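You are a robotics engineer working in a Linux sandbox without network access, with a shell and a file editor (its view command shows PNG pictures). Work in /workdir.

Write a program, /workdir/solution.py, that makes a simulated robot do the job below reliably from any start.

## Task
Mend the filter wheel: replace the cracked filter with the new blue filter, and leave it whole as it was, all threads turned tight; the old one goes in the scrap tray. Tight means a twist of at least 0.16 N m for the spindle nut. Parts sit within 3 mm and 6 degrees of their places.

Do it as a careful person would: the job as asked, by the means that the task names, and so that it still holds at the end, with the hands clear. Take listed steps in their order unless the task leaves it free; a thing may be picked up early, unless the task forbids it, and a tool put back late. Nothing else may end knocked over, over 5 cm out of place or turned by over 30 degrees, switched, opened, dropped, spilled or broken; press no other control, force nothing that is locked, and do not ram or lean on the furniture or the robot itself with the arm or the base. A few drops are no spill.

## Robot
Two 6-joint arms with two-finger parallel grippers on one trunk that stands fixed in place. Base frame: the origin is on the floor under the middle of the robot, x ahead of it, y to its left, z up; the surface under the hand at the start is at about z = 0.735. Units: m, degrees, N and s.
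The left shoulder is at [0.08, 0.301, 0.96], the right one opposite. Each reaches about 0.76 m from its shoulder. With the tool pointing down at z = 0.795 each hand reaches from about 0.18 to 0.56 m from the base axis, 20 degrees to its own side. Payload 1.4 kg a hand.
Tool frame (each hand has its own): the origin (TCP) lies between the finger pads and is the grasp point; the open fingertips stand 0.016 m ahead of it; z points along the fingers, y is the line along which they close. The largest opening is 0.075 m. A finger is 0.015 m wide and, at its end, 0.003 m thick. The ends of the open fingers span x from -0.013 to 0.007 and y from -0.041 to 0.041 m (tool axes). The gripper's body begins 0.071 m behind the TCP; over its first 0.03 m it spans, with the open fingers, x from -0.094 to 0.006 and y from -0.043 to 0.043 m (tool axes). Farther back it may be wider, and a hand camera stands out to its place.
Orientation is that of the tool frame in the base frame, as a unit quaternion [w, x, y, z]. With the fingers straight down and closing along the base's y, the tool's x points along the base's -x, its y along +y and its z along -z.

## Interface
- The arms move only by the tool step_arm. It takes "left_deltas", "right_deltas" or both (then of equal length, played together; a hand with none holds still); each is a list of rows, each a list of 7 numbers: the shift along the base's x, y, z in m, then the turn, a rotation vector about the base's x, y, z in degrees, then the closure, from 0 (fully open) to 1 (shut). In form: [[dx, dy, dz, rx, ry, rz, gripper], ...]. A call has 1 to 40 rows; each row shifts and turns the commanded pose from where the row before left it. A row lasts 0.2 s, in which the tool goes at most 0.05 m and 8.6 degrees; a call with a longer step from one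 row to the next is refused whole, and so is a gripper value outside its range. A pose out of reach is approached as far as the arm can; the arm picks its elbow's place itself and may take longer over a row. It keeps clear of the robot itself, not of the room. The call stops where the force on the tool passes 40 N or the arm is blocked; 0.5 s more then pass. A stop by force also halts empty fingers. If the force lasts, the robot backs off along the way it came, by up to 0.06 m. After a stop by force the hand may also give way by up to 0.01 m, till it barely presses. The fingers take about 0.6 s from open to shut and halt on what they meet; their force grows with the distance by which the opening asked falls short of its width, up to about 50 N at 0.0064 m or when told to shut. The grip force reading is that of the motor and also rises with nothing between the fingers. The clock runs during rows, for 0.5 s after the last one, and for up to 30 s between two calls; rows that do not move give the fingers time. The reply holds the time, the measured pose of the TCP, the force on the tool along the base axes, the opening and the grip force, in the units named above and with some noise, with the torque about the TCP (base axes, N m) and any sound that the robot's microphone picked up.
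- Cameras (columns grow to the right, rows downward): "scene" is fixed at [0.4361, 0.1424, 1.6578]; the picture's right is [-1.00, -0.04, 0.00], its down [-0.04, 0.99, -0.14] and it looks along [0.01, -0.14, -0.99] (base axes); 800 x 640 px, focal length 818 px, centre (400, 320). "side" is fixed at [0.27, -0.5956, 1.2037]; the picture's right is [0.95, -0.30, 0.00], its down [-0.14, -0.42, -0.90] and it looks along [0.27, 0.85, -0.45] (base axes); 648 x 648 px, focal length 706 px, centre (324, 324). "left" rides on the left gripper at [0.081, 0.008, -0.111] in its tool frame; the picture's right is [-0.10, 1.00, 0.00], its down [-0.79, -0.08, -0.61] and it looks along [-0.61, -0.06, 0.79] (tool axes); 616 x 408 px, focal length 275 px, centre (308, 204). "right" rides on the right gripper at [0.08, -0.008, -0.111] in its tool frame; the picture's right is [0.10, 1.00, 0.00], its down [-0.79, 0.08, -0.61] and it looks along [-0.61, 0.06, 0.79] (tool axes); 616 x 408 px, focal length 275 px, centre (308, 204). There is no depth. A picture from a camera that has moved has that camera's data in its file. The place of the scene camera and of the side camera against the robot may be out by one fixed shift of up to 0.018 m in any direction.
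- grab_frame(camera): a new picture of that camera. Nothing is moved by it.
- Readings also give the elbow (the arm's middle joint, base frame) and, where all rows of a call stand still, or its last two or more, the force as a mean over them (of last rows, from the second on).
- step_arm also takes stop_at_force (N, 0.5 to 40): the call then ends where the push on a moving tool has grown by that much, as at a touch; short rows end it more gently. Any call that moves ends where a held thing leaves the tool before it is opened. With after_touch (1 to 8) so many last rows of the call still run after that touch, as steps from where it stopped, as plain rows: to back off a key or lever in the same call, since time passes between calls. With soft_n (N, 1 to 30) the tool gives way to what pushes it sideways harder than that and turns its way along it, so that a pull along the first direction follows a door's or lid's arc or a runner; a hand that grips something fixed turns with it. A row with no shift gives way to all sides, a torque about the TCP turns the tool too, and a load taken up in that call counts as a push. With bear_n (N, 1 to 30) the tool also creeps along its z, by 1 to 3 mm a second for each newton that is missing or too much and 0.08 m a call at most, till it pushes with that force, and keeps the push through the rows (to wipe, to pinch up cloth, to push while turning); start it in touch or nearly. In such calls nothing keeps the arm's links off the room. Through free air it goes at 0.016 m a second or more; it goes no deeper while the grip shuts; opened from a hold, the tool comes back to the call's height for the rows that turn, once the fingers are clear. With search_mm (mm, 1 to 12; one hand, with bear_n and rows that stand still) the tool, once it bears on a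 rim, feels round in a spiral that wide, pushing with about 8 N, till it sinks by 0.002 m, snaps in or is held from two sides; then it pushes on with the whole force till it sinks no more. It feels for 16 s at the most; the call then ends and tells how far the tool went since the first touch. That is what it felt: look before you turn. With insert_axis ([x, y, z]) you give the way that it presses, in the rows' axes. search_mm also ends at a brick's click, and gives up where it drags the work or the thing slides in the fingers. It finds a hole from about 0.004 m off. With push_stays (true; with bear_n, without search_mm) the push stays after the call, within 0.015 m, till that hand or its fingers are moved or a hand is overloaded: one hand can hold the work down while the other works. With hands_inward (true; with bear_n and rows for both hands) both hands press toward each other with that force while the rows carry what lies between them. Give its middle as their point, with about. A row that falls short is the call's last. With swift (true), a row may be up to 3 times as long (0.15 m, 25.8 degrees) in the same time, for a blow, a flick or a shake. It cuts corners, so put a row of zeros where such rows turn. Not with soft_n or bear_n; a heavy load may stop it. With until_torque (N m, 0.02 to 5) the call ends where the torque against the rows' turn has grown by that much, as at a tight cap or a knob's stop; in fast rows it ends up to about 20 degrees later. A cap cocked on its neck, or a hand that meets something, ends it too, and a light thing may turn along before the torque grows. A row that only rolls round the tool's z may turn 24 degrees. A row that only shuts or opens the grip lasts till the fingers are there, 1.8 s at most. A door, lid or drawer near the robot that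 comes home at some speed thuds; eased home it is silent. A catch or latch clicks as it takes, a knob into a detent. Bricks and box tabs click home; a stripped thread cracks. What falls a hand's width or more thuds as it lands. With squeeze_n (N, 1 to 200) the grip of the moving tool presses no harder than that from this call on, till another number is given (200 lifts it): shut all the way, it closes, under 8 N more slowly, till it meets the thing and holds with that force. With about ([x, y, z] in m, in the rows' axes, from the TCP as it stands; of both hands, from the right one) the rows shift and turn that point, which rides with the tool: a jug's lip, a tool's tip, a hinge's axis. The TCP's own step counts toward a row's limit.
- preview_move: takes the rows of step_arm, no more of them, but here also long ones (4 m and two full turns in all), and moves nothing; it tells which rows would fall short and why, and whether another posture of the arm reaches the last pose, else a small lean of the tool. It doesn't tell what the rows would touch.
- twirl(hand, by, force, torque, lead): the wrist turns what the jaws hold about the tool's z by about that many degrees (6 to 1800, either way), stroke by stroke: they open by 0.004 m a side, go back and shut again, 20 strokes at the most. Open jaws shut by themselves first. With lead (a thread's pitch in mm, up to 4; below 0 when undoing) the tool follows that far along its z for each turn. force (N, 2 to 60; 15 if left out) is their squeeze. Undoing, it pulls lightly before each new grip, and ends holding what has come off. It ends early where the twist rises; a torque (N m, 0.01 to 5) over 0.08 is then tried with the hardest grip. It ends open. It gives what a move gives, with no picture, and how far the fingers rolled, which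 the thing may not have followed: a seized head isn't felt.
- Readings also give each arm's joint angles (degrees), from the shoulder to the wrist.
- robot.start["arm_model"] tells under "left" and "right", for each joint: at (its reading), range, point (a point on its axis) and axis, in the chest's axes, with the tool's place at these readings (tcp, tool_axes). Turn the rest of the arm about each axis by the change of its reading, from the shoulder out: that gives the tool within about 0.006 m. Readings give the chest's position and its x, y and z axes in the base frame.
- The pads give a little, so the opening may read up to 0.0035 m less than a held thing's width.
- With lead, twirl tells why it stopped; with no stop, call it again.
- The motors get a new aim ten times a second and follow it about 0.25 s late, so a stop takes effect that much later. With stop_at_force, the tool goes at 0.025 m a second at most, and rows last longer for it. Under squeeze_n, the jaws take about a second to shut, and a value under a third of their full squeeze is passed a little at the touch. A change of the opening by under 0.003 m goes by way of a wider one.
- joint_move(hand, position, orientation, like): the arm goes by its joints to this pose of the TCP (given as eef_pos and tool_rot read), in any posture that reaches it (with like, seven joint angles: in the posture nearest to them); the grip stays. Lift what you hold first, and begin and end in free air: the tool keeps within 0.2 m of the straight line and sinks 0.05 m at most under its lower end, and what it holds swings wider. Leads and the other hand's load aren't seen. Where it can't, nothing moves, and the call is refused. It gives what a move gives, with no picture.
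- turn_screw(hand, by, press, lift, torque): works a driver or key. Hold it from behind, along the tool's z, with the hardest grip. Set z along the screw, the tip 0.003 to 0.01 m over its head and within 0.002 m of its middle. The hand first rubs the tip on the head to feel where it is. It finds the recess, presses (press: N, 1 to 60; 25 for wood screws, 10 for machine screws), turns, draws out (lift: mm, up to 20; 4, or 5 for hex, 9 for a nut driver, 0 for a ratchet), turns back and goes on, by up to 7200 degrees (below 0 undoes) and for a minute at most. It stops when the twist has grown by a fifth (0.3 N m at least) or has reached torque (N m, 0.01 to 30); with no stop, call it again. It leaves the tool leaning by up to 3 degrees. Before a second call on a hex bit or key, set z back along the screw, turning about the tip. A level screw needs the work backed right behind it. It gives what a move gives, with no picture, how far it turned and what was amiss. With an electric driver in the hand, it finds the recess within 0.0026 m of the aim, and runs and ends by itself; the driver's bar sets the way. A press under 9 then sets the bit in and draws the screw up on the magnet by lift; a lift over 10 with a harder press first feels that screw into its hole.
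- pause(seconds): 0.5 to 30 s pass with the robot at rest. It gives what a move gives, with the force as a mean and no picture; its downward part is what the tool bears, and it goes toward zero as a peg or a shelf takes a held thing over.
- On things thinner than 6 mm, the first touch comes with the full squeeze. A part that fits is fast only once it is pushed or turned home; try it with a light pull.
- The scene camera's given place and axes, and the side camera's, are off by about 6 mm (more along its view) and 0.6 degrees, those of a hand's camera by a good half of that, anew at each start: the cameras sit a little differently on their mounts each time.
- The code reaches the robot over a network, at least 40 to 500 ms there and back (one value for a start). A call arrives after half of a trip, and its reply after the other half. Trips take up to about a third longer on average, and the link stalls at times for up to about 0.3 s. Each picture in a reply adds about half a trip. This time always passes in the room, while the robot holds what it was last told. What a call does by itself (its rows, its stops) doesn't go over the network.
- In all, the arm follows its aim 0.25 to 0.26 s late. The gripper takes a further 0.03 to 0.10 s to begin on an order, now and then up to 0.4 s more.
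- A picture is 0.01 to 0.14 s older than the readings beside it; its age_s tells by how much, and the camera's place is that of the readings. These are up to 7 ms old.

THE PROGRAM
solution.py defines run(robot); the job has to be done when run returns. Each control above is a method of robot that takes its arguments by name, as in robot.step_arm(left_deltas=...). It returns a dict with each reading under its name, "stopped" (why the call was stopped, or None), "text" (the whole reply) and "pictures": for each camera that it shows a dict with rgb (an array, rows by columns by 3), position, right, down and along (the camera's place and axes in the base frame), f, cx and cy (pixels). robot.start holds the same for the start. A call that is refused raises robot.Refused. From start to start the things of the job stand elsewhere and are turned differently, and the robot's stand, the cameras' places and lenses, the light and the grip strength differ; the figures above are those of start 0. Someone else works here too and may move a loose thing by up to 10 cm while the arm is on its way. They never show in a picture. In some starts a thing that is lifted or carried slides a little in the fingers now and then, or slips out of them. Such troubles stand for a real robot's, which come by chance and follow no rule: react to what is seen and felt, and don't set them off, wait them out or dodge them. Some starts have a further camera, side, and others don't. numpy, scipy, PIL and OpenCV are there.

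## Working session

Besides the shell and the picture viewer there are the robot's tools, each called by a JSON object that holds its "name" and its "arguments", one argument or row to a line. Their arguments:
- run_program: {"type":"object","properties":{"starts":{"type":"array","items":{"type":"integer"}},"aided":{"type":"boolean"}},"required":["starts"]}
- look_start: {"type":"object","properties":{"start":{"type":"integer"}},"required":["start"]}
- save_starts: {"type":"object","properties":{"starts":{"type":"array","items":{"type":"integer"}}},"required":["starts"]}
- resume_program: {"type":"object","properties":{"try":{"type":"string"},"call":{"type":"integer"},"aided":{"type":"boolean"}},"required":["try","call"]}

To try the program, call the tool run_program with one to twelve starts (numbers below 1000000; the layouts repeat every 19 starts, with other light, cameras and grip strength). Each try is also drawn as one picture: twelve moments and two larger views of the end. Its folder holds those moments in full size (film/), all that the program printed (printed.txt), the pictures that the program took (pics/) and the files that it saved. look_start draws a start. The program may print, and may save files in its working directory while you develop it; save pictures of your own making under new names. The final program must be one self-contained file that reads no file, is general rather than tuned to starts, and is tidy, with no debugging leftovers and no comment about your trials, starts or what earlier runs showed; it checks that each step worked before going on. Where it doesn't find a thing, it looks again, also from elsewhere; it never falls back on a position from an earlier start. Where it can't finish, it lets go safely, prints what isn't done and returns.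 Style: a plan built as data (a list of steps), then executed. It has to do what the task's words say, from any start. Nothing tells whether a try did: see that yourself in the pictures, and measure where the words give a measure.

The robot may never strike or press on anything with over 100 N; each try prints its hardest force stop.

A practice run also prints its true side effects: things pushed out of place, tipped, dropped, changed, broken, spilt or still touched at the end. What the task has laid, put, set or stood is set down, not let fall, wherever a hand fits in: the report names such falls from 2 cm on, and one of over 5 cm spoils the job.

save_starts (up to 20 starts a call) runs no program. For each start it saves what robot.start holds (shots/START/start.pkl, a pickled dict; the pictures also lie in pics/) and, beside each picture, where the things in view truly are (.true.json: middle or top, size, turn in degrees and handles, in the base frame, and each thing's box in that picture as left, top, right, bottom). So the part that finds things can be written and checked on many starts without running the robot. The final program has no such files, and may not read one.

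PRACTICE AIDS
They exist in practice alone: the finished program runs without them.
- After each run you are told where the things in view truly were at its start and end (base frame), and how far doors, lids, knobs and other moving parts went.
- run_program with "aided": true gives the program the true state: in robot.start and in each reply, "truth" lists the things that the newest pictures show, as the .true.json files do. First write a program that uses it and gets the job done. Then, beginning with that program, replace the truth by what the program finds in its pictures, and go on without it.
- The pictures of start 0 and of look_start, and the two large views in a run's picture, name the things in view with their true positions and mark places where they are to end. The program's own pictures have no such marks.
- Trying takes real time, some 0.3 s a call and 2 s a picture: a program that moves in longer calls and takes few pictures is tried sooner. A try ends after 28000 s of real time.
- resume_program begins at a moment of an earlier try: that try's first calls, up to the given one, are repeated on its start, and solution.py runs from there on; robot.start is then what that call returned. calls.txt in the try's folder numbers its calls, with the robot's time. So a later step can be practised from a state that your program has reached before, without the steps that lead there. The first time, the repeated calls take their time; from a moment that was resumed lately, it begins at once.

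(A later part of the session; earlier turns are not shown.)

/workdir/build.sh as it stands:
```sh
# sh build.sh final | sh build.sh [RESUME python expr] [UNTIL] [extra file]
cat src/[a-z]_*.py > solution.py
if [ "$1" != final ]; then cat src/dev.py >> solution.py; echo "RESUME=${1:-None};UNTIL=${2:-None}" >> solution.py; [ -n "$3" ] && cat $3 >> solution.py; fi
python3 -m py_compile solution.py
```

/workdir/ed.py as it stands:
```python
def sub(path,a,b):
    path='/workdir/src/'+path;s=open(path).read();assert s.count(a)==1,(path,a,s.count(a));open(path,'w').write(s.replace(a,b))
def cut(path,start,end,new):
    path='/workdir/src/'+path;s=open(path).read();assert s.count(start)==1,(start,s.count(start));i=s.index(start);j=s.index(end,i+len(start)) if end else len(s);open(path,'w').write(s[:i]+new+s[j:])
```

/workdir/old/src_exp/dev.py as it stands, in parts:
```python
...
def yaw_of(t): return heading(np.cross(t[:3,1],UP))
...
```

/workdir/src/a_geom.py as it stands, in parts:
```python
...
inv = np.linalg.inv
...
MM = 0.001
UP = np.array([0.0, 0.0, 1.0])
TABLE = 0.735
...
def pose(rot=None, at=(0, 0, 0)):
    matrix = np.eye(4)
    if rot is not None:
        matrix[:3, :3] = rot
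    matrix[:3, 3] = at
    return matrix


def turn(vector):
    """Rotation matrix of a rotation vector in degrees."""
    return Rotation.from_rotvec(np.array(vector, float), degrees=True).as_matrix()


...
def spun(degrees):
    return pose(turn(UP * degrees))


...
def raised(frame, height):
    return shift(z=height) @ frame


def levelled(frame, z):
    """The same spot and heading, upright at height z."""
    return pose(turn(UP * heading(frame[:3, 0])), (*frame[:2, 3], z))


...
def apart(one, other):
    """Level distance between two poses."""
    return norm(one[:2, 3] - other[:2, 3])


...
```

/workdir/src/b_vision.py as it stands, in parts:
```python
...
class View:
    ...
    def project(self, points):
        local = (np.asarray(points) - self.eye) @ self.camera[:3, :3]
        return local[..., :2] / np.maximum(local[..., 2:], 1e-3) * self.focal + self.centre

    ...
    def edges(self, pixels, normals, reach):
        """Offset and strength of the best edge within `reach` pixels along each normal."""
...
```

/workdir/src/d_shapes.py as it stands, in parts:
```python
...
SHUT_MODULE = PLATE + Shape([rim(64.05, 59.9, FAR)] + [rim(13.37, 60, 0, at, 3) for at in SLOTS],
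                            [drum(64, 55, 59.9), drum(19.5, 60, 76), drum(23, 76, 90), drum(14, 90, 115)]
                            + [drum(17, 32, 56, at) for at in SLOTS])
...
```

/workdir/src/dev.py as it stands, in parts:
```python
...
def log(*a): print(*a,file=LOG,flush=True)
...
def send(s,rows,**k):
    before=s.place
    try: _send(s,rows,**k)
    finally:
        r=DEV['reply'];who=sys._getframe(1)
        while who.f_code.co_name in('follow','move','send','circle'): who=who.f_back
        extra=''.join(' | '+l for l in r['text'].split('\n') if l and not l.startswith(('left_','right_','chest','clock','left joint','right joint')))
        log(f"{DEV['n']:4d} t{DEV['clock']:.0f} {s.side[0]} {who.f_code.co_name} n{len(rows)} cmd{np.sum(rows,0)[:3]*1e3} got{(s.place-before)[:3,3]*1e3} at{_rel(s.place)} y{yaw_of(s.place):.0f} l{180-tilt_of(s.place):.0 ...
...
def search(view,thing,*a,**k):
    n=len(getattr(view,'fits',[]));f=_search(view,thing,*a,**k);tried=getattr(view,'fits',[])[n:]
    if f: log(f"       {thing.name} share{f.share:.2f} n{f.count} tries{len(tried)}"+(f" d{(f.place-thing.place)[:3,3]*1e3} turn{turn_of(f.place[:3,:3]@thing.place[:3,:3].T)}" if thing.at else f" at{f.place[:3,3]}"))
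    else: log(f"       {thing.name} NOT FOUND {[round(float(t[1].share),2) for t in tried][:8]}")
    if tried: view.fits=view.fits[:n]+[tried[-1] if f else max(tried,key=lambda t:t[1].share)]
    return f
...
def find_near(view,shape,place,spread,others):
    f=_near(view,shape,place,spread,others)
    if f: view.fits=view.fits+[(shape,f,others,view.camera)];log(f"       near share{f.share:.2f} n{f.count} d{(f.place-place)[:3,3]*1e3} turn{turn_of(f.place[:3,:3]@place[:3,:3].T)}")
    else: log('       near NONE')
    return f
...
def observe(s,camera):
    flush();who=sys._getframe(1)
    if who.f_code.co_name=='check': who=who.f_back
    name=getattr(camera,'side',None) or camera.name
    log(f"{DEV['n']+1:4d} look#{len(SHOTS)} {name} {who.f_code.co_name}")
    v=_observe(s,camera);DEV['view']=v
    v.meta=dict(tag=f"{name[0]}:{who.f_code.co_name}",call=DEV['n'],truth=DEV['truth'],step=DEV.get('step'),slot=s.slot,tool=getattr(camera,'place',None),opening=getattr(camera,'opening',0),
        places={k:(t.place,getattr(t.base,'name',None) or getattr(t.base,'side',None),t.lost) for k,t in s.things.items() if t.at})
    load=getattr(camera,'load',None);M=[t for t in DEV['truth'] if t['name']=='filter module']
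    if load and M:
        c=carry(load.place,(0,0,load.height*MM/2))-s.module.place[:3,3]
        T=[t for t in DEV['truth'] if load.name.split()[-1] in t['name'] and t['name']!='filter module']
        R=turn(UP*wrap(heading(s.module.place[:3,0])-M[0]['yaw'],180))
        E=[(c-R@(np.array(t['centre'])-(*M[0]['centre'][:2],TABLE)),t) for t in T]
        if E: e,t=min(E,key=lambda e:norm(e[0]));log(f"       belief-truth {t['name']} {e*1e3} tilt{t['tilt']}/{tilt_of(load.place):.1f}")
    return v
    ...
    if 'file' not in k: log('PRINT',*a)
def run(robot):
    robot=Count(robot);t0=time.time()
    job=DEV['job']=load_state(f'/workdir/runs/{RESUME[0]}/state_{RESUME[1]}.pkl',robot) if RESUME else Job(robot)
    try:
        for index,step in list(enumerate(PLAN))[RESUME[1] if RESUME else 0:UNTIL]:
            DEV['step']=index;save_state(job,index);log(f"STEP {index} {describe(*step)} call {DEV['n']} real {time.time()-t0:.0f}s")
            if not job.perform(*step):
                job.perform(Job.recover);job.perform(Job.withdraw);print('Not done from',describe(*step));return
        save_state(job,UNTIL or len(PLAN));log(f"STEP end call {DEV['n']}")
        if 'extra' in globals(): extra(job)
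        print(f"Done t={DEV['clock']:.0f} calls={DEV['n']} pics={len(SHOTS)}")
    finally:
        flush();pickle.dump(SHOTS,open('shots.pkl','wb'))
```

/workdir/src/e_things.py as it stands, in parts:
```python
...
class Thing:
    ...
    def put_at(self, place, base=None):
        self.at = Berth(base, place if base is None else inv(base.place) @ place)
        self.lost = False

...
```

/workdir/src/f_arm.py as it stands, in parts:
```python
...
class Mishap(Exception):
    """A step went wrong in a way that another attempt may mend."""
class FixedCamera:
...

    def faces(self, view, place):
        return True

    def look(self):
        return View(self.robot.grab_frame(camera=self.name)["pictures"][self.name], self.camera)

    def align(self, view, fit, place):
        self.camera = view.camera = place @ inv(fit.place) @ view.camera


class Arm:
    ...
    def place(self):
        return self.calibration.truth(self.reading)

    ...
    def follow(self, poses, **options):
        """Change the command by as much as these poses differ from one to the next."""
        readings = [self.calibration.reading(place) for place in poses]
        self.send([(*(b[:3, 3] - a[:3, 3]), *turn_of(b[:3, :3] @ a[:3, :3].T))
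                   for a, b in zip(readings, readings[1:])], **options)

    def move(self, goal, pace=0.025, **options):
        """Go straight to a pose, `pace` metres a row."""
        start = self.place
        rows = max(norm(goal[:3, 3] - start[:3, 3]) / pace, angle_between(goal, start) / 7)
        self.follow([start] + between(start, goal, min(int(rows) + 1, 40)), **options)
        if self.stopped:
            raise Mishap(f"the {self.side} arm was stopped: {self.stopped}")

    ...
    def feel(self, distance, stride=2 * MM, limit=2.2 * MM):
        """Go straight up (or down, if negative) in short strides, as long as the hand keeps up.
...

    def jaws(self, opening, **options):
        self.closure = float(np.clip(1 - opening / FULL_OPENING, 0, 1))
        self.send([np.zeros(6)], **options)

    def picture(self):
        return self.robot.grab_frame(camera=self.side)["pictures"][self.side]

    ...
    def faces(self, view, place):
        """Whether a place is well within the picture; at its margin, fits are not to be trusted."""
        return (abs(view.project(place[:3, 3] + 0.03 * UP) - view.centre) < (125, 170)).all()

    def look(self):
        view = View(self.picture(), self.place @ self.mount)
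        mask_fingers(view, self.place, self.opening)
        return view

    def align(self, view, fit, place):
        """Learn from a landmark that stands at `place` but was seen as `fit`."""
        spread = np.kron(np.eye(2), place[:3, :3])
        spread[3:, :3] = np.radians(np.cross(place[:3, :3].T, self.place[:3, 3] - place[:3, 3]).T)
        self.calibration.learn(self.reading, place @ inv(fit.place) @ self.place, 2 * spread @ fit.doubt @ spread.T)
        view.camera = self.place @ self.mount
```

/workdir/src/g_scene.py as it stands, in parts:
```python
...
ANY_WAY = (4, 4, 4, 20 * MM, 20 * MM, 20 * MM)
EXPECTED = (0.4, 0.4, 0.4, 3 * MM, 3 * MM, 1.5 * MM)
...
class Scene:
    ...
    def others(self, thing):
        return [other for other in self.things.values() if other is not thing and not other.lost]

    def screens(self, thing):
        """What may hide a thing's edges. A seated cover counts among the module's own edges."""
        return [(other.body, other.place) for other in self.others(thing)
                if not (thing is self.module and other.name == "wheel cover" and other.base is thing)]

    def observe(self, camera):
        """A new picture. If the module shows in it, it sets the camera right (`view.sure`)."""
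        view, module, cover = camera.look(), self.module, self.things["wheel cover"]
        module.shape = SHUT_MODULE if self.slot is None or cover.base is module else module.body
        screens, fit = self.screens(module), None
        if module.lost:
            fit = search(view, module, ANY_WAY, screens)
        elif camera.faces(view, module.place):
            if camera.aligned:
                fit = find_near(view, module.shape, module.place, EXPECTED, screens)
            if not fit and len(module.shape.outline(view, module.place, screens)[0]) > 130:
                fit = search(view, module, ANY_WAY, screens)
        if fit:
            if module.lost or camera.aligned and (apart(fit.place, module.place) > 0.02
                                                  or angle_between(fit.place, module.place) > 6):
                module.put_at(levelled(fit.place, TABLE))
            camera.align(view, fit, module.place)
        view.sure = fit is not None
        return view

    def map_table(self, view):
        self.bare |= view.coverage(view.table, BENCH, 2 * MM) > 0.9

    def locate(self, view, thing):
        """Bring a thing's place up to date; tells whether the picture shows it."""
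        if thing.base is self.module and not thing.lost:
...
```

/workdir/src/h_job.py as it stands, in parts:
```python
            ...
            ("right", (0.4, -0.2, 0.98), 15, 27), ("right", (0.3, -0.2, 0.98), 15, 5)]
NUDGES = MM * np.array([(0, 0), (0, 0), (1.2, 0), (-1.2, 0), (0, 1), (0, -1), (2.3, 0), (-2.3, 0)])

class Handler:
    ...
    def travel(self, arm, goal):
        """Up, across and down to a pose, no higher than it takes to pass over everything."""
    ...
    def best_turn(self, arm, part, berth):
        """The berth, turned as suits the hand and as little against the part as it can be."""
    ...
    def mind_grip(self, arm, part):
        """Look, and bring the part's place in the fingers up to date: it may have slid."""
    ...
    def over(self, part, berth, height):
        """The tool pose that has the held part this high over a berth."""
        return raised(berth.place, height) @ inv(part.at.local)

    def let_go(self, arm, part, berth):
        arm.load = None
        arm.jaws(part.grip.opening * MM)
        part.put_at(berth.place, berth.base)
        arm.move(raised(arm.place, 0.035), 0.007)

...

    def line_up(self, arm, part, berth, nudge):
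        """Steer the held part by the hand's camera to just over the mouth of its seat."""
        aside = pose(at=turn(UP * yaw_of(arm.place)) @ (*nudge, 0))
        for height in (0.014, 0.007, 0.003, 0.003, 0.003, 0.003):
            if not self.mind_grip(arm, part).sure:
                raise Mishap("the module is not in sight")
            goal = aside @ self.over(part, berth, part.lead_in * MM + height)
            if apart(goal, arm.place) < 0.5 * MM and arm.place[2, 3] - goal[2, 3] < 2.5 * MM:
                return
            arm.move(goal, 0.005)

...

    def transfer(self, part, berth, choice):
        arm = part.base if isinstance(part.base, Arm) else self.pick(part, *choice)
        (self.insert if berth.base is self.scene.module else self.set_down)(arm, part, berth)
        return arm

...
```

```bash
cd /workdir && python3 - <<'EOF'
from ed import *
H='h_job.py';G='g_scene.py';A='f_arm.py'
cut(G,'    def screens(','    def map_table','''    def screens(self, thing):
        """What may hide a thing's edges."""
        return [(other.body, other.place) for other in self.others(thing)]

    def sight_module(self, view, aligned):
        """Fit the module. Where the camera is known well, its fixed parts alone count."""
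        module, screens = self.module, self.screens(self.module)
        expected = aligned and not module.lost
        if expected and (fit := find_near(view, module.body, module.place, EXPECTED, screens)):
            return fit
        shut = self.slot is None or self.things["wheel cover"].base is module
        module.shape = SHUT_MODULE if shut else module.body
        fit = search(view, module, ANY_WAY, () if shut else screens)
        if fit and (module.lost or aligned and apart(fit.place, module.place) > 0.015):
            module.put_at(levelled(fit.place, TABLE))
        elif fit and expected:
            return find_near(view, module.body, fit.place, ANY_WAY, screens)
        return fit

    def observe(self, camera):
        """A new picture. If the module shows in it, it sets the camera right (`view.sure`)."""
        view, fit = camera.look(), None
        if self.module.lost or camera.faces(view, self.module.place):
            fit = self.sight_module(view, camera.aligned)
        if fit:
            camera.align(view, fit, self.module.place)
        view.sure = fit is not None
        return view

''')
cut(A,'''    def faces(self, view, place):
        """Whether''','    def look(','''    def faces(self, view, place):
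        """Whether a place is seen well: not at the picture's margin, nor from far and low."""
        central = abs(view.project(place[:3, 3] + 0.03 * UP) - view.centre) < (125, 170)
        return central.all() and (apart(self.place, place) < 0.1 or self.place[2, 3] > TABLE + 0.14)

''')
sub(A,'    def jaws(','''    def jiggle(self, axis, press=2.5 * MM, sway=2.4 * MM):
        """Press down lightly while swaying and twisting about an axis; tells whether the hand sank."""
        start = self.place
        path = [pose(at=turn(UP * angle / 8) @ (sway * np.sin(np.radians(angle)), 0, -press))
                @ axis @ spun(2.5 * np.sin(np.radians(angle / 2))) @ inv(axis) @ start
                for angle in np.linspace(0, 1440, 39)]
        self.follow([start] + path)
        sunk = start[2, 3] - self.place[2, 3]
        self.follow([start, raised(start, max(0, press - sunk))])
        return sunk > 0.55 * press

    def jaws(''')
cut(H,'    def line_up(','    def transfer(','''    def line_up(self, arm, part, berth, level, nudge):
        """Steer the held part by the hand's camera to a level over its seat."""
        aside = pose(at=turn(UP * yaw_of(arm.place)) @ (*nudge, 0))
        for _ in range(6):
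            if not self.mind_grip(arm, part).sure:
                raise Mishap("the module is not in sight")
            goal = aside @ self.over(part, berth, level)
            above = arm.place[2, 3] - goal[2, 3]
            if apart(goal, arm.place) < 0.6 * MM and above < 2.5 * MM:
                return
            arm.move(raised(goal, above / 3 if above > 6 * MM else 0), 0.005)

    def sink(self, arm, part, berth):
        """Lower the held part as far as it goes; tells whether that is its seat."""
        def height():
            return part.place[2, 3] - berth.place[2, 3]

        for _ in range(4):
            arm.feel(-0.005 - height(), stride=2.3 * MM)
            if height() < 1.5 * MM or not arm.jiggle(levelled(part.place, TABLE)):
                break
        self.mind_grip(arm, part)
        return height() < 2 * MM

    def insert(self, arm, part, berth):
        """Lower the held part into or onto its seat in the module."""
        berth, level = self.best_turn(arm, part, berth), (part.lead_in + 3) * MM
        self.travel(arm, self.over(part, berth, level + 0.025))
        for nudge in NUDGES:
            self.line_up(arm, part, berth, level, nudge)
            if self.sink(arm, part, berth):
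                return self.let_go(arm, part, berth)
            level = min(level, part.place[2, 3] - berth.place[2, 3] + 4 * MM)
            arm.move(raised(arm.place, 7 * MM), 0.004)
        raise Mishap(f"the {part.name} does not go onto its seat")

''')
sub(H,"NUDGES = MM * np.array([(0, 0), (0, 0), (1.2, 0), (-1.2, 0), (0, 1), (0, -1), (2.3, 0), (-2.3, 0)])","NUDGES = MM * np.array([(0, 0), (0, 0), (1.3, 0), (-1.3, 0), (0, 0)])")
sub('dev.py',"in('follow','move','send','circle')","in('follow','move','send','circle')")
sub('dev.py',"def run(robot):","ATTEMPTS=3\ndef run(robot):")
sub('dev.py',"    if who.f_code.co_name=='check': who=who.f_back","    if who.f_code.co_name in('check','mind_grip'): who=who.f_back")
EOF
sh build.sh
```

```text
(no output)
```

{"name": "run_program", "arguments": {
  "starts": [0,3,6,7],
  "aided": true
}}

```text
start 0: the program ran to its end; ended at 1116 s after 859 calls; force stops 0; side effects: none; picture: runs/021_start0/film.png
truly, at the start (base frame, m): filter module middle [0.49, 0.202, 0.786], turned -94.0 degrees; blue filter middle [0.583, 0.045, 0.744], turned -150.0 degrees; baffle ring middle [0.445, 0.205, 0.786], turned -94.0 degrees; teal filter middle [0.465, 0.165, 0.776], turned -94.0 degrees; baffle ring middle [0.465, 0.165, 0.786], turned -94.0 degrees; green filter middle [0.51, 0.162, 0.776], turned -94.0 degrees; baffle ring middle [0.51, 0.162, 0.786], turned -94.0 degrees; yellow filter middle [0.535, 0.199, 0.776], turned -94.0 degrees; baffle ring middle [0.535, 0.199, 0.786], turned -94.0 degrees; red filter middle [0.515, 0.239, 0.776], turned -94.0 degrees; baffle ring middle [0.515, 0.239, 0.786], turned -94.0 degrees; purple filter middle [0.47, 0.242, 0.776], turned -94.0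 degrees; baffle ring middle [0.47, 0.242, 0.786], turned -94.0 degrees; wheel cover middle [0.49, 0.202, 0.801], turned -94.0 degrees; belt pulley middle [0.49, 0.202, 0.818], turned -94.0 degrees; spindle nut middle [0.49, 0.202, 0.834], turned -94.0 degrees
truly, at the end (base frame, m): filter module middle [0.491, 0.202, 0.786], turned -94.0 degrees; blue filter middle [0.446, 0.205, 0.776], turned -142.0 degrees; baffle ring middle [0.446, 0.205, 0.786], turned -104.0 degrees; teal filter middle [0.465, 0.164, 0.776], turned -88.0 degrees; baffle ring middle [0.465, 0.164, 0.786], turned -87.0 degrees; green filter middle [0.51, 0.161, 0.776], turned -94.0 degrees; baffle ring middle [0.51, 0.162, 0.786], turned -94.0 degrees; yellow filter middle [0.535, 0.199, 0.776], turned -94.0 degrees; baffle ring middle [0.535, 0.199, 0.786], turned -94.0 degrees; red filter middle [0.515, 0.239, 0.776], turned -94.0 degrees; baffle ring middle [0.515, 0.239, 0.786], turned -94.0 degrees; purple filter middle [0.471, 0.243, 0.776], turned -94.0 degrees; baffle ring middle [0.471, 0.243, 0.786], turned -94.0 degrees; wheel cover middle [0.49, 0.202, 0.801], turned -94.0 degrees; belt pulley middle [0.49, 0.202, 0.818], turned -92.0 degrees; spindle nut middle [0.491, 0.202, 0.834], turned 27.0 degrees
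Done t=1116 calls=859 pics=229

start 3: the program ran to its end; ended at 360 s after 243 calls; force stops 0; side effects: fw pulley is still touched; picture: runs/021_start3/film.png
truly, at the start (base frame, m): filter module middle [0.531, 0.198, 0.786], turned -142.0 degrees; blue filter middle [0.496, -0.033, 0.744], turned -43.0 degrees; baffle ring middle [0.503, 0.233, 0.786], turned -142.0 degrees; teal filter middle [0.486, 0.191, 0.776], turned -142.0 degrees; baffle ring middle [0.486, 0.191, 0.786], turned -142.0 degrees; green filter middle [0.514, 0.156, 0.776], turned -142.0 degrees; baffle ring middle [0.514, 0.156, 0.786], turned -142.0 degrees; yellow filter middle [0.559, 0.162, 0.776], turned -142.0 degrees; baffle ring middle [0.559, 0.162, 0.786], turned -142.0 degrees; red filter middle [0.575, 0.204, 0.776], turned -142.0 degrees; baffle ring middle [0.575, 0.204, 0.786], turned -142.0 degrees; purple filter middle [0.548, 0.239, 0.776], turned -142.0 degrees; baffle ring middle [0.548, 0.239, 0.786], turned -142.0 degrees; wheel cover middle [0.531, 0.198, 0.801], turned -142.0 degrees; belt pulley middle [0.531, 0.198, 0.818], turned -142.0 degrees; spindle nut middle [0.531, 0.198, 0.834], turned -142.0 degrees
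truly, at the end (base frame, m): filter module middle [0.531, 0.198, 0.786], turned -142.0 degrees; blue filter middle [0.496, -0.033, 0.744], turned -43.0 degrees; baffle ring middle [0.503, 0.233, 0.786], turned -142.0 degrees; teal filter middle [0.486, 0.191, 0.776], turned -142.0 degrees; baffle ring middle [0.487, 0.191, 0.786], turned -142.0 degrees; green filter middle [0.514, 0.156, 0.776], turned -142.0 degrees; baffle ring middle [0.514, 0.156, 0.786], turned -142.0 degrees; yellow filter middle [0.559, 0.162, 0.776], turned -142.0 degrees; baffle ring middle [0.559, 0.162, 0.786], turned -142.0 degrees; red filter middle [0.575, 0.204, 0.776], turned -142.0 degrees; baffle ring middle [0.575, 0.204, 0.786], turned -142.0 degrees; purple filter middle [0.547, 0.239, 0.776], turned -142.0 degrees; baffle ring middle [0.547, 0.239, 0.786], turned -142.0 degrees; wheel cover middle [0.531, 0.198, 0.801], turned -142.0 degrees; belt pulley middle [0.27, 0.416, 0.97], turned -151.0 degrees; spindle nut middle [0.362, 0.354, 0.744], turned -30.0 degrees
set aside belt pulley: the belt pulley cannot be put there as it is held
set aside belt pulley: the belt pulley cannot be put there as it is held
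set aside belt pulley: the belt pulley cannot be put there as it is held
recover: the belt pulley cannot be put there as it is held
recover: the belt pulley cannot be put there as it is held
recover: the belt pulley cannot be put there as it is held
Not done from set aside belt pulley

start 6: the program ran to its end; ended at 42 s after 29 calls; force stops 0; side effects: none; picture: runs/021_start6/film.png
truly, at the start (base frame, m): filter module middle [0.545, 0.126, 0.786], turned -77.0 degrees; blue filter middle [0.541, -0.026, 0.744], turned 30.0 degrees; baffle ring middle [0.502, 0.116, 0.786], turned -77.0 degrees; teal filter middle [0.532, 0.083, 0.776], turned -77.0 degrees; baffle ring middle [0.532, 0.083, 0.786], turned -77.0 degrees; green filter middle [0.576, 0.093, 0.776], turned -77.0 degrees; baffle ring middle [0.576, 0.093, 0.786], turned -77.0 degrees; yellow filter middle [0.589, 0.136, 0.776], turned -77.0 degrees; baffle ring middle [0.589, 0.136, 0.786], turned -77.0 degrees; red filter middle [0.558, 0.169, 0.776], turned -77.0 degrees; baffle ring middle [0.558, 0.169, 0.786], turned -77.0 degrees; purple filter middle [0.515, 0.159, 0.776], turned -77.0 degrees; baffle ring middle [0.515, 0.159, 0.786], turned -77.0 degrees; wheel cover middle [0.545, 0.126, 0.801], turned -77.0 degrees; belt pulley middle [0.545, 0.126, 0.818], turned -77.0 degrees; spindle nut middle [0.545, 0.126, 0.834], turned -77.0 degrees
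truly, at the end (base frame, m): filter module middle [0.545, 0.126, 0.786], turned -77.0 degrees; blue filter middle [0.541, -0.026, 0.744], turned 30.0 degrees; baffle ring middle [0.502, 0.116, 0.786], turned -77.0 degrees; teal filter middle [0.532, 0.083, 0.776], turned -77.0 degrees; baffle ring middle [0.532, 0.083, 0.786], turned -77.0 degrees; green filter middle [0.576, 0.093, 0.776], turned -77.0 degrees; baffle ring middle [0.576, 0.093, 0.786], turned -77.0 degrees; yellow filter middle [0.589, 0.136, 0.776], turned -77.0 degrees; baffle ring middle [0.589, 0.136, 0.786], turned -77.0 degrees; red filter middle [0.558, 0.169, 0.776], turned -77.0 degrees; baffle ring middle [0.558, 0.169, 0.786], turned -77.0 degrees; purple filter middle [0.515, 0.159, 0.776], turned -77.0 degrees; baffle ring middle [0.515, 0.159, 0.786], turned -77.0 degrees; wheel cover middle [0.545, 0.126, 0.801], turned -77.0 degrees; belt pulley middle [0.545, 0.126, 0.818], turned -77.0 degrees; spindle nut middle [0.545, 0.126, 0.834], turned -77.0 degrees
unscrew spindle nut: the spindle nut is not where it was
unscrew spindle nut: the spindle nut is not where it was
unscrew spindle nut: the spindle nut is not where it was
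Not done from unscrew spindle nut

start 7: the program ran to its end; ended at 980 s after 695 calls; force stops 0; side effects: none; picture: runs/021_start7/film.png
truly, at the start (base frame, m): filter module middle [0.528, 0.209, 0.786], turned -24.0 degrees; blue filter middle [0.381, 0.11, 0.744], turned 146.0 degrees; baffle ring middle [0.51, 0.167, 0.786], turned -24.0 degrees; teal filter middle [0.555, 0.172, 0.776], turned -24.0 degrees; baffle ring middle [0.555, 0.172, 0.786], turned -24.0 degrees; green filter middle [0.573, 0.213, 0.776], turned -24.0 degrees; baffle ring middle [0.573, 0.213, 0.786], turned -24.0 degrees; yellow filter middle [0.547, 0.25, 0.776], turned -24.0 degrees; baffle ring middle [0.547, 0.25, 0.786], turned -24.0 degrees; red filter middle [0.502, 0.245, 0.776], turned -24.0 degrees; baffle ring middle [0.502, 0.245, 0.786], turned -24.0 degrees; purple filter middle [0.484, 0.204, 0.776], turned -24.0 degrees; baffle ring middle [0.484, 0.204, 0.786], turned -24.0 degrees; wheel cover middle [0.528, 0.209, 0.801], turned -24.0 degrees; belt pulley middle [0.528, 0.209, 0.818], turned -24.0 degrees; spindle nut middle [0.528, 0.209, 0.834], turned -24.0 degrees
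truly, at the end (base frame, m): filter module middle [0.528, 0.208, 0.786], turned -24.0 degrees; blue filter middle [0.51, 0.168, 0.776], turned 146.0 degrees; baffle ring middle [0.51, 0.168, 0.786], turned -24.0 degrees; teal filter middle [0.555, 0.172, 0.776], turned -24.0 degrees; baffle ring middle [0.555, 0.173, 0.786], turned -24.0 degrees; green filter middle [0.573, 0.213, 0.776], turned -24.0 degrees; baffle ring middle [0.572, 0.213, 0.786], turned -24.0 degrees; yellow filter middle [0.546, 0.25, 0.776], turned -24.0 degrees; baffle ring middle [0.546, 0.25, 0.786], turned -24.0 degrees; red filter middle [0.502, 0.245, 0.776], turned -24.0 degrees; baffle ring middle [0.502, 0.244, 0.786], turned -24.0 degrees; purple filter middle [0.484, 0.204, 0.776], turned -24.0 degrees; baffle ring middle [0.484, 0.204, 0.786], turned -24.0 degrees; wheel cover middle [0.528, 0.208, 0.801], turned -24.0 degrees; belt pulley middle [0.528, 0.208, 0.818], turned -21.0 degrees; spindle nut middle [0.528, 0.208, 0.834], turned 101.0 degrees
Done t=980 calls=695 pics=172
```

```bash
cd /workdir; for d in runs/021*; do echo $d; grep "STEP\|PRINT" $d/log.txt | cut -c1-110; done
```

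```text
runs/021_start0
STEP 0 survey scrap tray, new filter call 0 real 0s
STEP 1 unscrew spindle nut call 16 real 24s
STEP 2 set aside spindle nut call 211 real 627s
STEP 3 set aside belt pulley call 226 real 644s
STEP 4 set aside wheel cover call 256 real 684s
STEP 5 set aside baffle ring call 283 real 714s
STEP 6 scrap cracked filter call 313 real 750s
STEP 7 fit new filter call 381 real 831s
STEP 8 fit baffle ring call 489 real 1044s
STEP 9 fit wheel cover call 527 real 1092s
STEP 10 fit belt pulley call 589 real 1180s
STEP 11 fit spindle nut call 633 real 1243s
STEP 12 tighten spindle nut call 673 real 1291s
STEP 13 withdraw call 858 real 1751s
STEP end call 859
PRINT Done t=1116 calls=859 pics=229
runs/021_start3
STEP 0 survey scrap tray, new filter call 0 real 0s
STEP 1 unscrew spindle nut call 16 real 27s
STEP 2 set aside spindle nut call 211 real 651s
STEP 3 set aside belt pulley call 225 real 669s
PRINT set aside belt pulley: the belt pulley cannot be put there as it is held
PRINT set aside belt pulley: the belt pulley cannot be put there as it is held
PRINT set aside belt pulley: the belt pulley cannot be put there as it is held
PRINT recover: the belt pulley cannot be put there as it is held
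PRINT recover: the belt pulley cannot be put there as it is held
PRINT recover: the belt pulley cannot be put there as it is held
PRINT Not done from set aside belt pulley
runs/021_start6
STEP 0 survey scrap tray, new filter call 0 real 0s
STEP 1 unscrew spindle nut call 16 real 29s
PRINT unscrew spindle nut: the spindle nut is not where it was
PRINT unscrew spindle nut: the spindle nut is not where it was
PRINT unscrew spindle nut: the spindle nut is not where it was
PRINT Not done from unscrew spindle nut
runs/021_start7
STEP 0 survey scrap tray, new filter call 0 real 0s
STEP 1 unscrew spindle nut call 17 real 29s
STEP 2 set aside spindle nut call 191 real 614s
STEP 3 set aside belt pulley call 204 real 629s
STEP 4 set aside wheel cover call 231 real 669s
STEP 5 set aside baffle ring call 259 real 704s
STEP 6 scrap cracked filter call 291 real 747s
STEP 7 fit new filter call 320 real 782s
STEP 8 fit baffle ring call 358 real 827s
STEP 9 fit wheel cover call 396 real 876s
STEP 10 fit belt pulley call 451 real 943s
STEP 11 fit spindle nut call 500 real 1057s
STEP 12 tighten spindle nut call 535 real 1110s
STEP 13 withdraw call 694 real 1596s
STEP end call 695
PRINT Done t=980 calls=695 pics=172
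```

```bash
cd /workdir && cat > st.sh <<'EOF'
# st.sh run step [grep] [width] : compact log of one step
L=$(ls -d runs/$1* | head -1)/log.txt
awk -v s="$2" '/^STEP/{on=($2==s)} on' $L | grep -E "${3:-.}" | sed -E 's/ +/ /g; s/\[ /[/g; s/ \]/]/g; s/np.int64//; s/([0-9]\.[0-9])[0-9]([] ])/\1\2/g;s/Mz(-?[0-9]\.[0-9]) /Mz\1 /' | cut -c1-${4:-125}
EOF
awk '/^STEP/{on=($2==12)} on' runs/021_start0/log.txt | grep -E "tighten n16|tighten n[0-9][0-9]|locate" | sed -E 's/ +/ /g; s/cmd\[[^]]*\] //' | cut -c1-200 | awk 'NR<8||NR>46'; awk '/^STEP/{on=($2==12)} on' runs/021_start7/log.txt | tail -22 | sed -E 's/ +/ /g' | cut -c1-220; grep -i "turn\|twist\|N m" runs/021_start7/printed.txt | head
```

```text
 fit locate share0.95 n89 d[ 0.13 -0.01 0.11] turn[0.04 0.25 0. ]
 fit locate share0.95 n90 d[ 0.12 -0.05 -0.1 ] turn[ 0.02 0.53 -0. ]
 fit locate share0.95 n89 d[ 0.24 -0.16 -0.2 ] turn[0.24 0.37 0. ]
 fit locate share0.88 n84 d[ 0.38 0. -0.01] turn[-0.24 0.27 0. ]
 fit locate share0.91 n86 d[ 0.18 -0.05 0.06] turn[-0.12 0.39 0. ]
 fit locate share0.89 n84 d[ 0.15 -0.05 -0.03] turn[-0.2 0.33 0. ]
 690 t852 l tighten n16 got[1.13 0.79 0.22] at[ 0.72 0.54 117.11] y-73 l10 F[ 6.5 -1.2 4.7] Mz0.05 w24.8
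 fit locate share0.98 n92 d[ 0.09 0.15 -0.05] turn[0.02 0.47 0. ]
 811 t1040 l tighten n16 got[ 0.9 -0.58 -0.3 ] at[ 0.43 0.13 111.55] y-73 l10 F[-1.6 -0.2 -0.4] Mz0.10 w24.4
 fit locate share0.97 n91 d[ 0.24 0.08 -0.3 ] turn[-0.14 0.6 -0. ]
 818 t1053 l tighten n16 got[ 1.11 1.47 -0.31] at[ 0.58 1.08 111.2 ] y-73 l10 F[-1. -0.3 1.7] Mz0.06 w24.6
 fit locate share0.98 n92 d[ 0.16 0.03 -0.29] turn[-0.31 0.43 0. ]
 825 t1066 l tighten n16 got[ 0.37 -0.94 -0.66] at[ 0.34 -0.79 110.95] y-73 l11 F[ 3.1 -2. 4.5] Mz0.04 w24.6
 fit locate share0.99 n93 d[ 0.2 0. -0.4] turn[-0.21 0.44 0. ]
 fit locate share1.00 n94 d[ 0.17 0.1 -0.01] turn[-0.12 0.33 0. ]
 fit locate share0.95 n89 d[ 0.1 0.06 -0.05] turn[-0.08 0.49 0. ]
 836 t1082 l tighten n16 got[ 0.69 0.06 -0.86] at[ 0.89 -0.61 110.18] y-73 l10 F[-7.3 1.7 1.2] Mz0.07 w24.4
 fit locate share0.95 n90 d[ 0.2 0.07 -0.33] turn[-0.23 0.39 -0. ]
 fit locate share0.97 n92 d[ 0.28 -0.05 0.03] turn[-0.34 0.6 0. ]
 fit locate share0.99 n94 d[ 0.19 0.08 -0.03] turn[-0.14 0.47 -0. ]
 847 t1098 l tighten n16 got[ 1.2 2.46 -0.56] at[ 0.59 1.52 107.95] y-72 l10 F[-7.6 2.7 -1.1] Mz0.23 w24.7
 fit locate share0.97 n91 d[ 0.08 0.07 -0.21] turn[-0.1 0.61 0. ]
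 fit locate share0.95 n89 d[ 0.17 0.11 -0.05] turn[-0.09 0.5 -0. ]
 856 t1110 l tighten n16 got[ 0.2 0.01 -0.09] at[ -0.32 -0.82 109.23] y40 l10 F[2.2 0. 1. ] Mz-0.25 w24.5 STOP stopped in row 3 (left hand): the torque grew by the amount asked; the commanded pose is 
 679 look#170 left strokes
 near share0.95 n88 d[ 0.12 -1.19 0.2 ] turn[ 0.16 -0.39 -0.25]
 fit locate share0.91 n86 d[0.21 0.18 0.14] turn[-0.5 0.64 -0. ]
 680 t952 l strokes n1 cmd[-0.11 -1.63 0.31] got[-0.11 -1. -0.5 ] at[ -0.48 0.06 110.29] y49 l10 F[-9.6 1.8 -0.4] Mz0.01 w39.9
 681 t954 l jaws n1 cmd[0. 0. 0.] got[-0.12 -0.4 -1.25] at[ -0.6 -0.35 109.04] y49 l10 F[ 3.9 -1.5 -0.8] Mz0.02 w24.9
 682 t955 l tighten n1 cmd[ 0. -0. -1.] got[0. 0.11 0.1 ] at[ -0.6 -0.24 109.14] y49 l10 F[ 6.9 -1.3 0.8] Mz0.01 w24.9
 683 t959 l tighten n16 cmd[-2.29 0.77 -1.34] got[ 0.26 1.61 -0.62] at[ -0.34 1.37 108.52] y-71 l10 F[-8.2 2.9 0.2] Mz0.06 w24.9
 684 t960 l jaws n1 cmd[0. 0. 0.] got[-0.2 -0.88 0.22] at[ -0.53 0.49 108.73] y-71 l10 F[ 1.5 0.4 -0.2] Mz-0.03 w40.0
 685 t964 l strokes n16 cmd[ 3.32 -1.09 0.93] got[-0.14 -1.59 -0.52] at[ -0.68 -1.1 108.21] y48 l10 F[ 0.2 -0.1 0.2] Mz-0.01 w40.0
 686 look#171 left strokes
 near share0.82 n80 d[0.28 1.36 0.39] turn[ 0.29 -0.55 0.14]
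 fit locate share0.93 n88 d[ 0.14 0.27 -0.02] turn[-0.32 0.6 0. ]
 687 t965 l strokes n1 cmd[0.19 1.68 3.27] got[-0.51 1.65 2.24] at[ -1.19 -0.54 110.06] y49 l10 F[-3.8 1. -1. ] Mz-0.03 w40.0
 688 look#172 left strokes
 near share0.93 n88 d[-0.84 -0.57 -1.57] turn[ 0.02 -0.26 -0.23]
 fit locate share0.89 n85 d[ 0.19 0.31 -0.43] turn[-0.56 0.78 -0. ]
 689 t966 l strokes n1 cmd[-0.06 -0.49 -1. ] got[1. 0.37 1.18] at[ 0.57 0.28 112.77] y49 l10 F[-7.4 0.7 -0.5] Mz-0.02 w40.0
 690 t968 l jaws n1 cmd[0. 0. 0.] got[0.41 0.49 0.11] at[ 0.98 0.77 112.88] y49 l10 F[-2.9 -0.4 -0.2] Mz0.01 w24.6
 691 t969 l tighten n1 cmd[ 0. -0. -1.] got[-0. -0.1 -0.2] at[ 0.97 0.67 112.68] y49 l10 F[ 0.3 -0.8 2.6] Mz0.01 w24.6
 692 t974 l tighten n16 cmd[-3.82 -2.02 -1.31] got[ 0.07 -0.89 0.11] at[ 1.05 -0.21 112.79] y-67 l10 F[-2.4 0.5 0. ] Mz-0.21 w24.6 STOP stopped in row 16 (left hand): the torque grew by the amount asked; the commanded po
 693 t975 l jaws n1 cmd[0. 0. 0.] got[-1.22 -0.16 -1.09] at[ -0.17 -0.37 111.69] y-67 l10 F[ 3.7 -0.2 -0.2] Mz-0.04 w39.6
 694 t977 l tighten n6 cmd[-0.12 0.02 40. ] got[ 1.41 -0.74 40.97] at[ 1.24 -1.11 152.67] y-67 l10 F[-0.8 0.9 -1.5] Mz0.01 w39.6
```

```bash
cd /workdir && sh st.sh 021_start6 1 | head -20; sh st.sh 021_start3 3 | tail -14; sh st.sh 021_start0 7 "jiggle|line_up n|belief|let_go|feel|insert" 110 | awk '{print}' | head -70
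```

```text
STEP 1 unscrew spindle nut call 16 real 29s
 17 t28 l jaws n1 cmd[0. 0. 0.] got[-0. -0.0 0.3] at[-272.9 305.7 245.2] y0 l0 F[-0.2 0.8 0.1] Mz0.0 w39.6
 18 t32 l travel n17 cmd[268.1 -308.6 -79.9] got[271.7 -301.4 -78.2] at[-1.1 4.3 166.9] y-81 l29 F[-8.7 2.3 -1.5] Mz0.0 w39.6
 19 look#5 left close_in
 fit locate share0.9 n89 d[0.7 -0.7 1.3] turn[1.2 -0.1 0.]
 20 look#6 left close_in
 fit locate share0.9 n90 d[0.7 -0.7 1.3] turn[1.2 -0.0 0.]
PRINT unscrew spindle nut: the spindle nut is not where it was
 21 t34 l jaws n1 cmd[0. 0. 0.] got[0.1 -0.1 0.3] at[-1.0 4.2 167.2] y-81 l29 F[-5.1 1.5 -0.4] Mz0.0 w39.6
 22 t35 l travel n2 cmd[0.2 -2.8 -2.6] got[2.0 -3.9 -2.4] at[1.0 0.3 164.7] y-81 l19 F[-6.8 2.7 -2.5] Mz-0.0 w39.6
 23 look#7 left close_in
 near share1.0 n64 d[1.4 -1.7 0.2] turn[-0.1 -0.1 -0.0]
 spindle nut NOT FOUND [0.0, 0.38, 0.25, 0.43, 0.42, 0.22, 0.3]
 24 look#8 left close_in
 near share1.0 n65 d[1. -0.3 0.2] turn[-0.1 -0.2 -0.0]
 spindle nut NOT FOUND [0.0, 0.41, 0.42, 0.29, 0.39, 0.38, 0.3]
PRINT unscrew spindle nut: the spindle nut is not where it was
 25 t36 l jaws n1 cmd[0. 0. 0.] got[-0.1 0.1 -0.0] at[-0.5 1.9 164.0] y-81 l19 F[-4.8 1.9 -0.9] Mz-0.0 w39.6
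 26 t37 l travel n1 cmd[0.3 -0.2 1.3] got[-1.6 -0.0 -0.1] at[-2.2 1.8 163.9] y-81 l19 F[11.3 -3.1 1.5] Mz-0.0 w39.6
 27 look#9 left close_in
 239 t351 l jaws n1 cmd[0. 0. 0.] got[0.1 -0.1 -0.8] at[-1.2 0.2 93.7] y10 l13 F[4. -1.4 -0.5] Mz-0.0 w43.2
 240 look#58 left take_hold
 near share0.9 n88 d[0.1 0.2 0.2] turn[-0.1 -0.1 -0.0]
 fit take_hold share0.9 n68 d[0.1 0.0 0.0] turn[-0.1 0.4 0.]
 241 t354 l pick n11 cmd[-0.0 0.0 47.0] got[-0.6 -0.1 46.2] at[-2.0 -0.2 139.7] y10 l13 F[2.4 -1.3 -2.2] Mz0.0 w43.2
PRINT set aside belt pulley: the belt pulley cannot be put there as it is held
 242 t356 l recover n5 cmd[-0.0 0.0 20.2] got[0.5 -0.0 20.4] at[-1.4 -0.2 160.2] y10 l13 F[-2.5 0.1 -1.4] Mz-0.0 w43.2
PRINT set aside belt pulley: the belt pulley cannot be put there as it is held
PRINT set aside belt pulley: the belt pulley cannot be put there as it is held
PRINT recover: the belt pulley cannot be put there as it is held
PRINT recover: the belt pulley cannot be put there as it is held
PRINT recover: the belt pulley cannot be put there as it is held
 243 t360 l travel n14 cmd[-257.9 220.1 84.5] got[-261.1 213.4 84.9] at[-262.6 213.2 245.1] y0 l0 F[3.1 1.4 0.5] Mz0.0 w43.2
PRINT Not done from set aside belt pulley
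 belief-truth blue filter [1.0 -0.3 0.0] tilt0/0.1
 401 t543 l line_up n4 cmd[3.2 0.1 -19.3] got[2.4 0.7 -21.1] at[-46.3 3.8 73.2] y-20 l25 F[-0.8 -0.8 0.9] Mz0.
 belief-truth blue filter [0.8 -0.2 0.7] tilt0/0.0
 403 t544 l line_up n2 cmd[0.3 -0.3 -5.1] got[0.8 -0.8 -4.9] at[-44.9 3.0 68.1] y-20 l24 F[-3.5 1.3 0.7] Mz-0.
 belief-truth blue filter [0.4 -0.3 0.1] tilt0/0.1
 405 t546 l line_up n1 cmd[0.4 -0.6 -2.8] got[-0.1 -0.7 -2.9] at[-45.2 3.4 64.5] y-20 l24 F[-2.2 0.7 0.9] Mz-0
 belief-truth blue filter [-0.1 -0.2 1.3] tilt0/0.4
 407 t547 l line_up n1 cmd[0.5 -1.0 -0.4] got[0.8 -1.1 -0.1] at[-44.1 3. 64.7] y-20 l23 F[-1.8 1. 1.3] Mz-0.0 
 belief-truth blue filter [-0.5 -0.0 0.7] tilt1/0.3
 409 t548 l feel n1 cmd[0.0 -0. -1.9] got[-0.5 -1.3 -1.8] at[-44.4 1.5 63.3] y-20 l24 F[-0.1 1. 1.2] Mz-0.0 w2
 410 t549 l feel n1 cmd[0.0 -0. -1.9] got[-0.3 0.9 -2.9] at[-44.7 2.4 60.4] y-20 l23 F[-4.3 2.5 1.] Mz0.0 w23.
 411 t550 l feel n1 cmd[0.0 -0. -1.9] got[-0.1 0.3 -1.6] at[-44.8 2.7 58.8] y-20 l23 F[-0.8 0.4 0.5] Mz0.0 w23
 412 t551 l feel n1 cmd[0.0 -0. -1.9] got[0.1 -0.5 -1.1] at[-44.6 2.2 57.7] y-20 l23 F[-0.6 1. 3.3] Mz0.0 w23.
 413 t552 l feel n1 cmd[0.0 -0. -1.9] got[-0. 0.5 -0.5] at[-44.6 2.7 57.2] y-20 l23 F[-2.1 0.5 7.3] Mz0.0 w23.
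 414 t552 l feel n1 cmd[-0.0 0. 2.5] got[0.1 -0.7 0.6] at[-44.5 2.0 57.8] y-20 l23 F[-1.8 0.8 3.2] Mz-0.0 w23.
 belief-truth blue filter [-0.2 0.5 1.3] tilt1/0.6
 416 t554 l insert n2 cmd[-0.0 0.0 6.9] got[0.3 0.3 4.5] at[-44.1 2.6 62.1] y-20 l23 F[0.5 0.2 -1.8] Mz-0.0 w2
 belief-truth blue filter [-2.4 1.5 2.7] tilt1/3.1
 418 t555 l line_up n2 cmd[4.9 -1.3 -2.3] got[-0.1 0.9 -1.1] at[-44.5 3.2 60.7] y-20 l25 F[-1. 0.7 2.7] Mz0.0 
 belief-truth blue filter [-5.3 2.7 4.2] tilt1/1.1
 420 t557 l line_up n2 cmd[5.5 -1.3 -1.6] got[0.1 -0.7 -3.5] at[-44.7 1.7 57.7] y-19 l25 F[-7.3 3.2 2.7] Mz-0.
 belief-truth blue filter [-5.5 2.7 4.5] tilt0/1.4
 422 t558 l line_up n2 cmd[5.6 -1.6 0.2] got[2.8 -1.2 1.1] at[-42.0 1.5 58.6] y-19 l17 F[-8. 3. 3.3] Mz-0.0 w2
 belief-truth blue filter [-4.3 1.9 7.5] tilt8/0.9
 424 t560 l line_up n1 cmd[3.8 -0.9 -1.7] got[0.1 -0.1 -0.9] at[-41.9 1.6 57.8] y-19 l17 F[-9.6 2. 11.5] Mz0.0
 belief-truth blue filter [-4.8 2.1 7.1] tilt8/0.9
 426 t561 l line_up n1 cmd[3.9 -0.9 -1.5] got[-0. -0. -0.4] at[-42.1 1.7 58.2] y-19 l17 F[-8.6 2.9 13.7] Mz0.0
 belief-truth blue filter [-4.9 2.1 7.1] tilt7/1.0
 428 t562 l line_up n1 cmd[3.9 -0.9 -1.5] got[-0.3 -0.1 -0.9] at[-42.4 1.6 57.6] y-19 l17 F[-9.1 2.2 16.5] Mz-
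 429 t563 l feel n1 cmd[0.0 -0. -2.0] got[-0.1 0. -1.2] at[-42.5 1.6 56.4] y-19 l17 F[-7.8 3.8 19.6] Mz-0.0 w2
 430 t564 l feel n1 cmd[0.0 -0. -2.0] got[-0.2 0.2 -0.7] at[-42.7 1.8 55.7] y-19 l17 F[-7.8 2.2 21.8] Mz0.0 w2
 431 t565 l feel n1 cmd[0.0 -0. -2.0] got[0.2 0.4 -0.7] at[-42.4 2.2 54.9] y-19 l17 F[-8.5 2.9 27.6] Mz0.0 w23
 432 t566 l feel n1 cmd[-0.0 0. 3.1] got[0.1 -0.1 0.6] at[-42.3 2.1 55.5] y-19 l17 F[-9.7 2.6 20.2] Mz-0.0 w23
 433 t574 l jiggle n39 cmd[0.0 -0. -2.5] got[-0.2 -0.3 -0.9] at[-42.6 1.8 54.6] y-20 l17 F[-6.8 3.8 24.7] Mz-0
 434 t575 l jiggle n1 cmd[-0.0 0. 1.6] got[0.2 0.2 0.5] at[-42.4 2.0 55.1] y-20 l17 F[-11.3 4.2 20.1] Mz-0.1 w
 belief-truth blue filter [-5. 1.4 5.1] tilt0/1.0
 436 t576 l insert n2 cmd[-0.0 0.0 7.] got[0.7 -0.1 1.3] at[-41.5 1.7 56.8] y-20 l17 F[-8.8 2.3 7.5] Mz-0.0 w2
 belief-truth blue filter [-3.7 1.3 2.5] tilt1/2.0
 438 t578 l line_up n2 cmd[3.7 -0.4 3.9] got[0.3 0.9 0.8] at[-41.9 2.7 56.5] y-19 l18 F[-12.6 2.7 2.7] Mz-0.0 
 belief-truth blue filter [-2.9 1.3 2.6] tilt0/1.2
 440 t579 l line_up n2 cmd[4.0 -0.4 4.] got[0.4 0.3 0.8] at[-42.1 2.2 56.5] y-19 l18 F[-2.5 0.7 0.7] Mz-0.0 w2
 belief-truth blue filter [-2.8 0.4 2.6] tilt1/0.8
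 442 t581 l line_up n2 cmd[3.9 -0.7 3.9] got[0.4 -0.1 2.0] at[-42.2 2.1 57.8] y-19 l18 F[0. 0.1 -1.4] Mz-0.0 w
 belief-truth blue filter [-2.8 0.4 2.2] tilt1/0.7
 444 t582 l line_up n1 cmd[3.9 -0.8 2.2] got[0.1 -0.8 0.3] at[-42.5 1.4 57.8] y-18 l18 F[-11.6 3.1 -2.5] Mz-0.
 belief-truth blue filter [-3.7 0.5 2.1] tilt1/1.0
 446 t583 l line_up n1 cmd[3.8 -0.7 1.4] got[0.3 -0.2 0.3] at[-42.2 2.0 58.6] y-19 l18 F[-4.5 0.3 -0.3] Mz0.0 
 belief-truth blue filter [-3.6 0.5 2.2] tilt1/1.1
 448 t585 l line_up n1 cmd[3.7 -0.8 1.3] got[0.2 1.0 0.0] at[-42.2 3.3 58.5] y-18 l18 F[-7.2 1.3 -1.] Mz0.0 w2
 449 t585 l feel n1 cmd[0.0 -0. -2.0] got[-0.0 0.2 -0.5] at[-42.2 3.5 58.0] y-18 l18 F[-10.6 2.8 2.2] Mz0.0 w2
 450 t586 l feel n1 cmd[0.0 -0. -2.0] got[-0.2 0. -0.3] at[-42.4 3.5 57.7] y-18 l18 F[-8.9 1.8 4.7] Mz0.0 w23.
 451 t587 l feel n1 cmd[-0.0 0.0 3.1] got[-0.1 -0.8 0.3] at[-42.5 2.7 58.0] y-19 l18 F[-10.4 2. 0.] Mz0.0 w23.
 452 t596 l jiggle n39 cmd[0.0 -0.0 -2.4] got[0.0 -0.9 -2.3] at[-42.5 1.8 55.7] y-19 l18 F[-4.7 1.7 1.3] Mz-0.
 453 t597 l jiggle n1 cmd[-0. 0. 0.1] got[-0.1 0.2 -0.0] at[-42.6 2.0 55.6] y-19 l18 F[-12.2 3. 0.2] Mz-0.0 w2
 454 t598 l feel n1 cmd[0.0 -0. -1.8] got[-0. -0.2 -0.1] at[-42.6 1.8 55.5] y-19 l18 F[-6.6 2.8 2.6] Mz-0.0 w2
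 455 t598 l feel n1 cmd[0.0 -0. -1.8] got[-0. 0.2 -0.3] at[-42.6 2.0 55.2] y-19 l18 F[-12. 3.1 4.8] Mz-0.0 w23
 456 t599 l feel n1 cmd[-0.0 0.0 3.1] got[0.2 -0. 0.5] at[-42.4 2.0 55.7] y-19 l18 F[-10.7 3.1 0.3] Mz-0.0 w23
 457 t608 l jiggle n39 cmd[0.0 -0.0 -2.4] got[-0.1 0.6 -0.4] at[-42.5 2.6 55.3] y-19 l18 F[-6.3 1.8 5.4] Mz-0.
 458 t609 l jiggle n1 cmd[-0.0 0. 2.0] got[0.1 0.1 0.4] at[-42.4 2.7 55.7] y-19 l18 F[-5.2 2. 1.8] Mz-0.0 w23.
 belief-truth blue filter [-3.2 0.5 2.7] tilt2/1.1
 460 t610 l insert n2 cmd[-0.0 0.0 6.9] got[0.6 0.0 3.9] at[-41.5 2.4 59.9] y-19 l18 F[-8.8 2.8 -4.6] Mz-0.0 w
 belief-truth blue filter [-3.1 0.5 2.4] tilt2/1.2
 462 t611 l feel n1 cmd[0.0 -0.0 -2.1] got[-0.1 0. -0.3] at[-42.1 2.3 58.6] y-19 l18 F[-8.3 2.2 -1.1] Mz-0.0 w
 463 t612 l feel n1 cmd[0.0 -0.0 -2.1] got[-0.1 0.1 -0.2] at[-42.2 2.4 58.4] y-19 l18 F[-7.3 2.8 0.3] Mz0.0 w2
 464 t613 l feel n1 cmd[-0.0 0.0 3.5] got[0.2 -0.3 0.8] at[-42.0 2.1 59.2] y-19 l18 F[-9.3 3.1 -6.4] Mz-0.0 w2
 465 t622 l jiggle n39 cmd[0.0 -0.0 -2.4] got[18.5 -3.7 4.0] at[-23.5 -1.6 63.3] y-19 l22 F[-11.6 3.6 0.6] Mz0
 466 t622 l jiggle n1 cmd[-0.0 0.0 6.5] got[0.9 -0.0 3.9] at[-22.5 -1.6 67.2] y-19 l22 F[-4.8 1.8 -4.1] Mz0.0 
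 belief-truth blue filter [-2.2 0.7 1.9] tilt4/3.8
 468 t624 l insert n2 cmd[-0.0 0.0 6.9] got[0.5 -1.9 8.6] at[-20.9 -2.2 76.3] y-19 l23 F[-3.5 0.5 -3.6] Mz0.0 
 belief-truth blue filter [1.1 -0.3 0.3] tilt4/6.4
```

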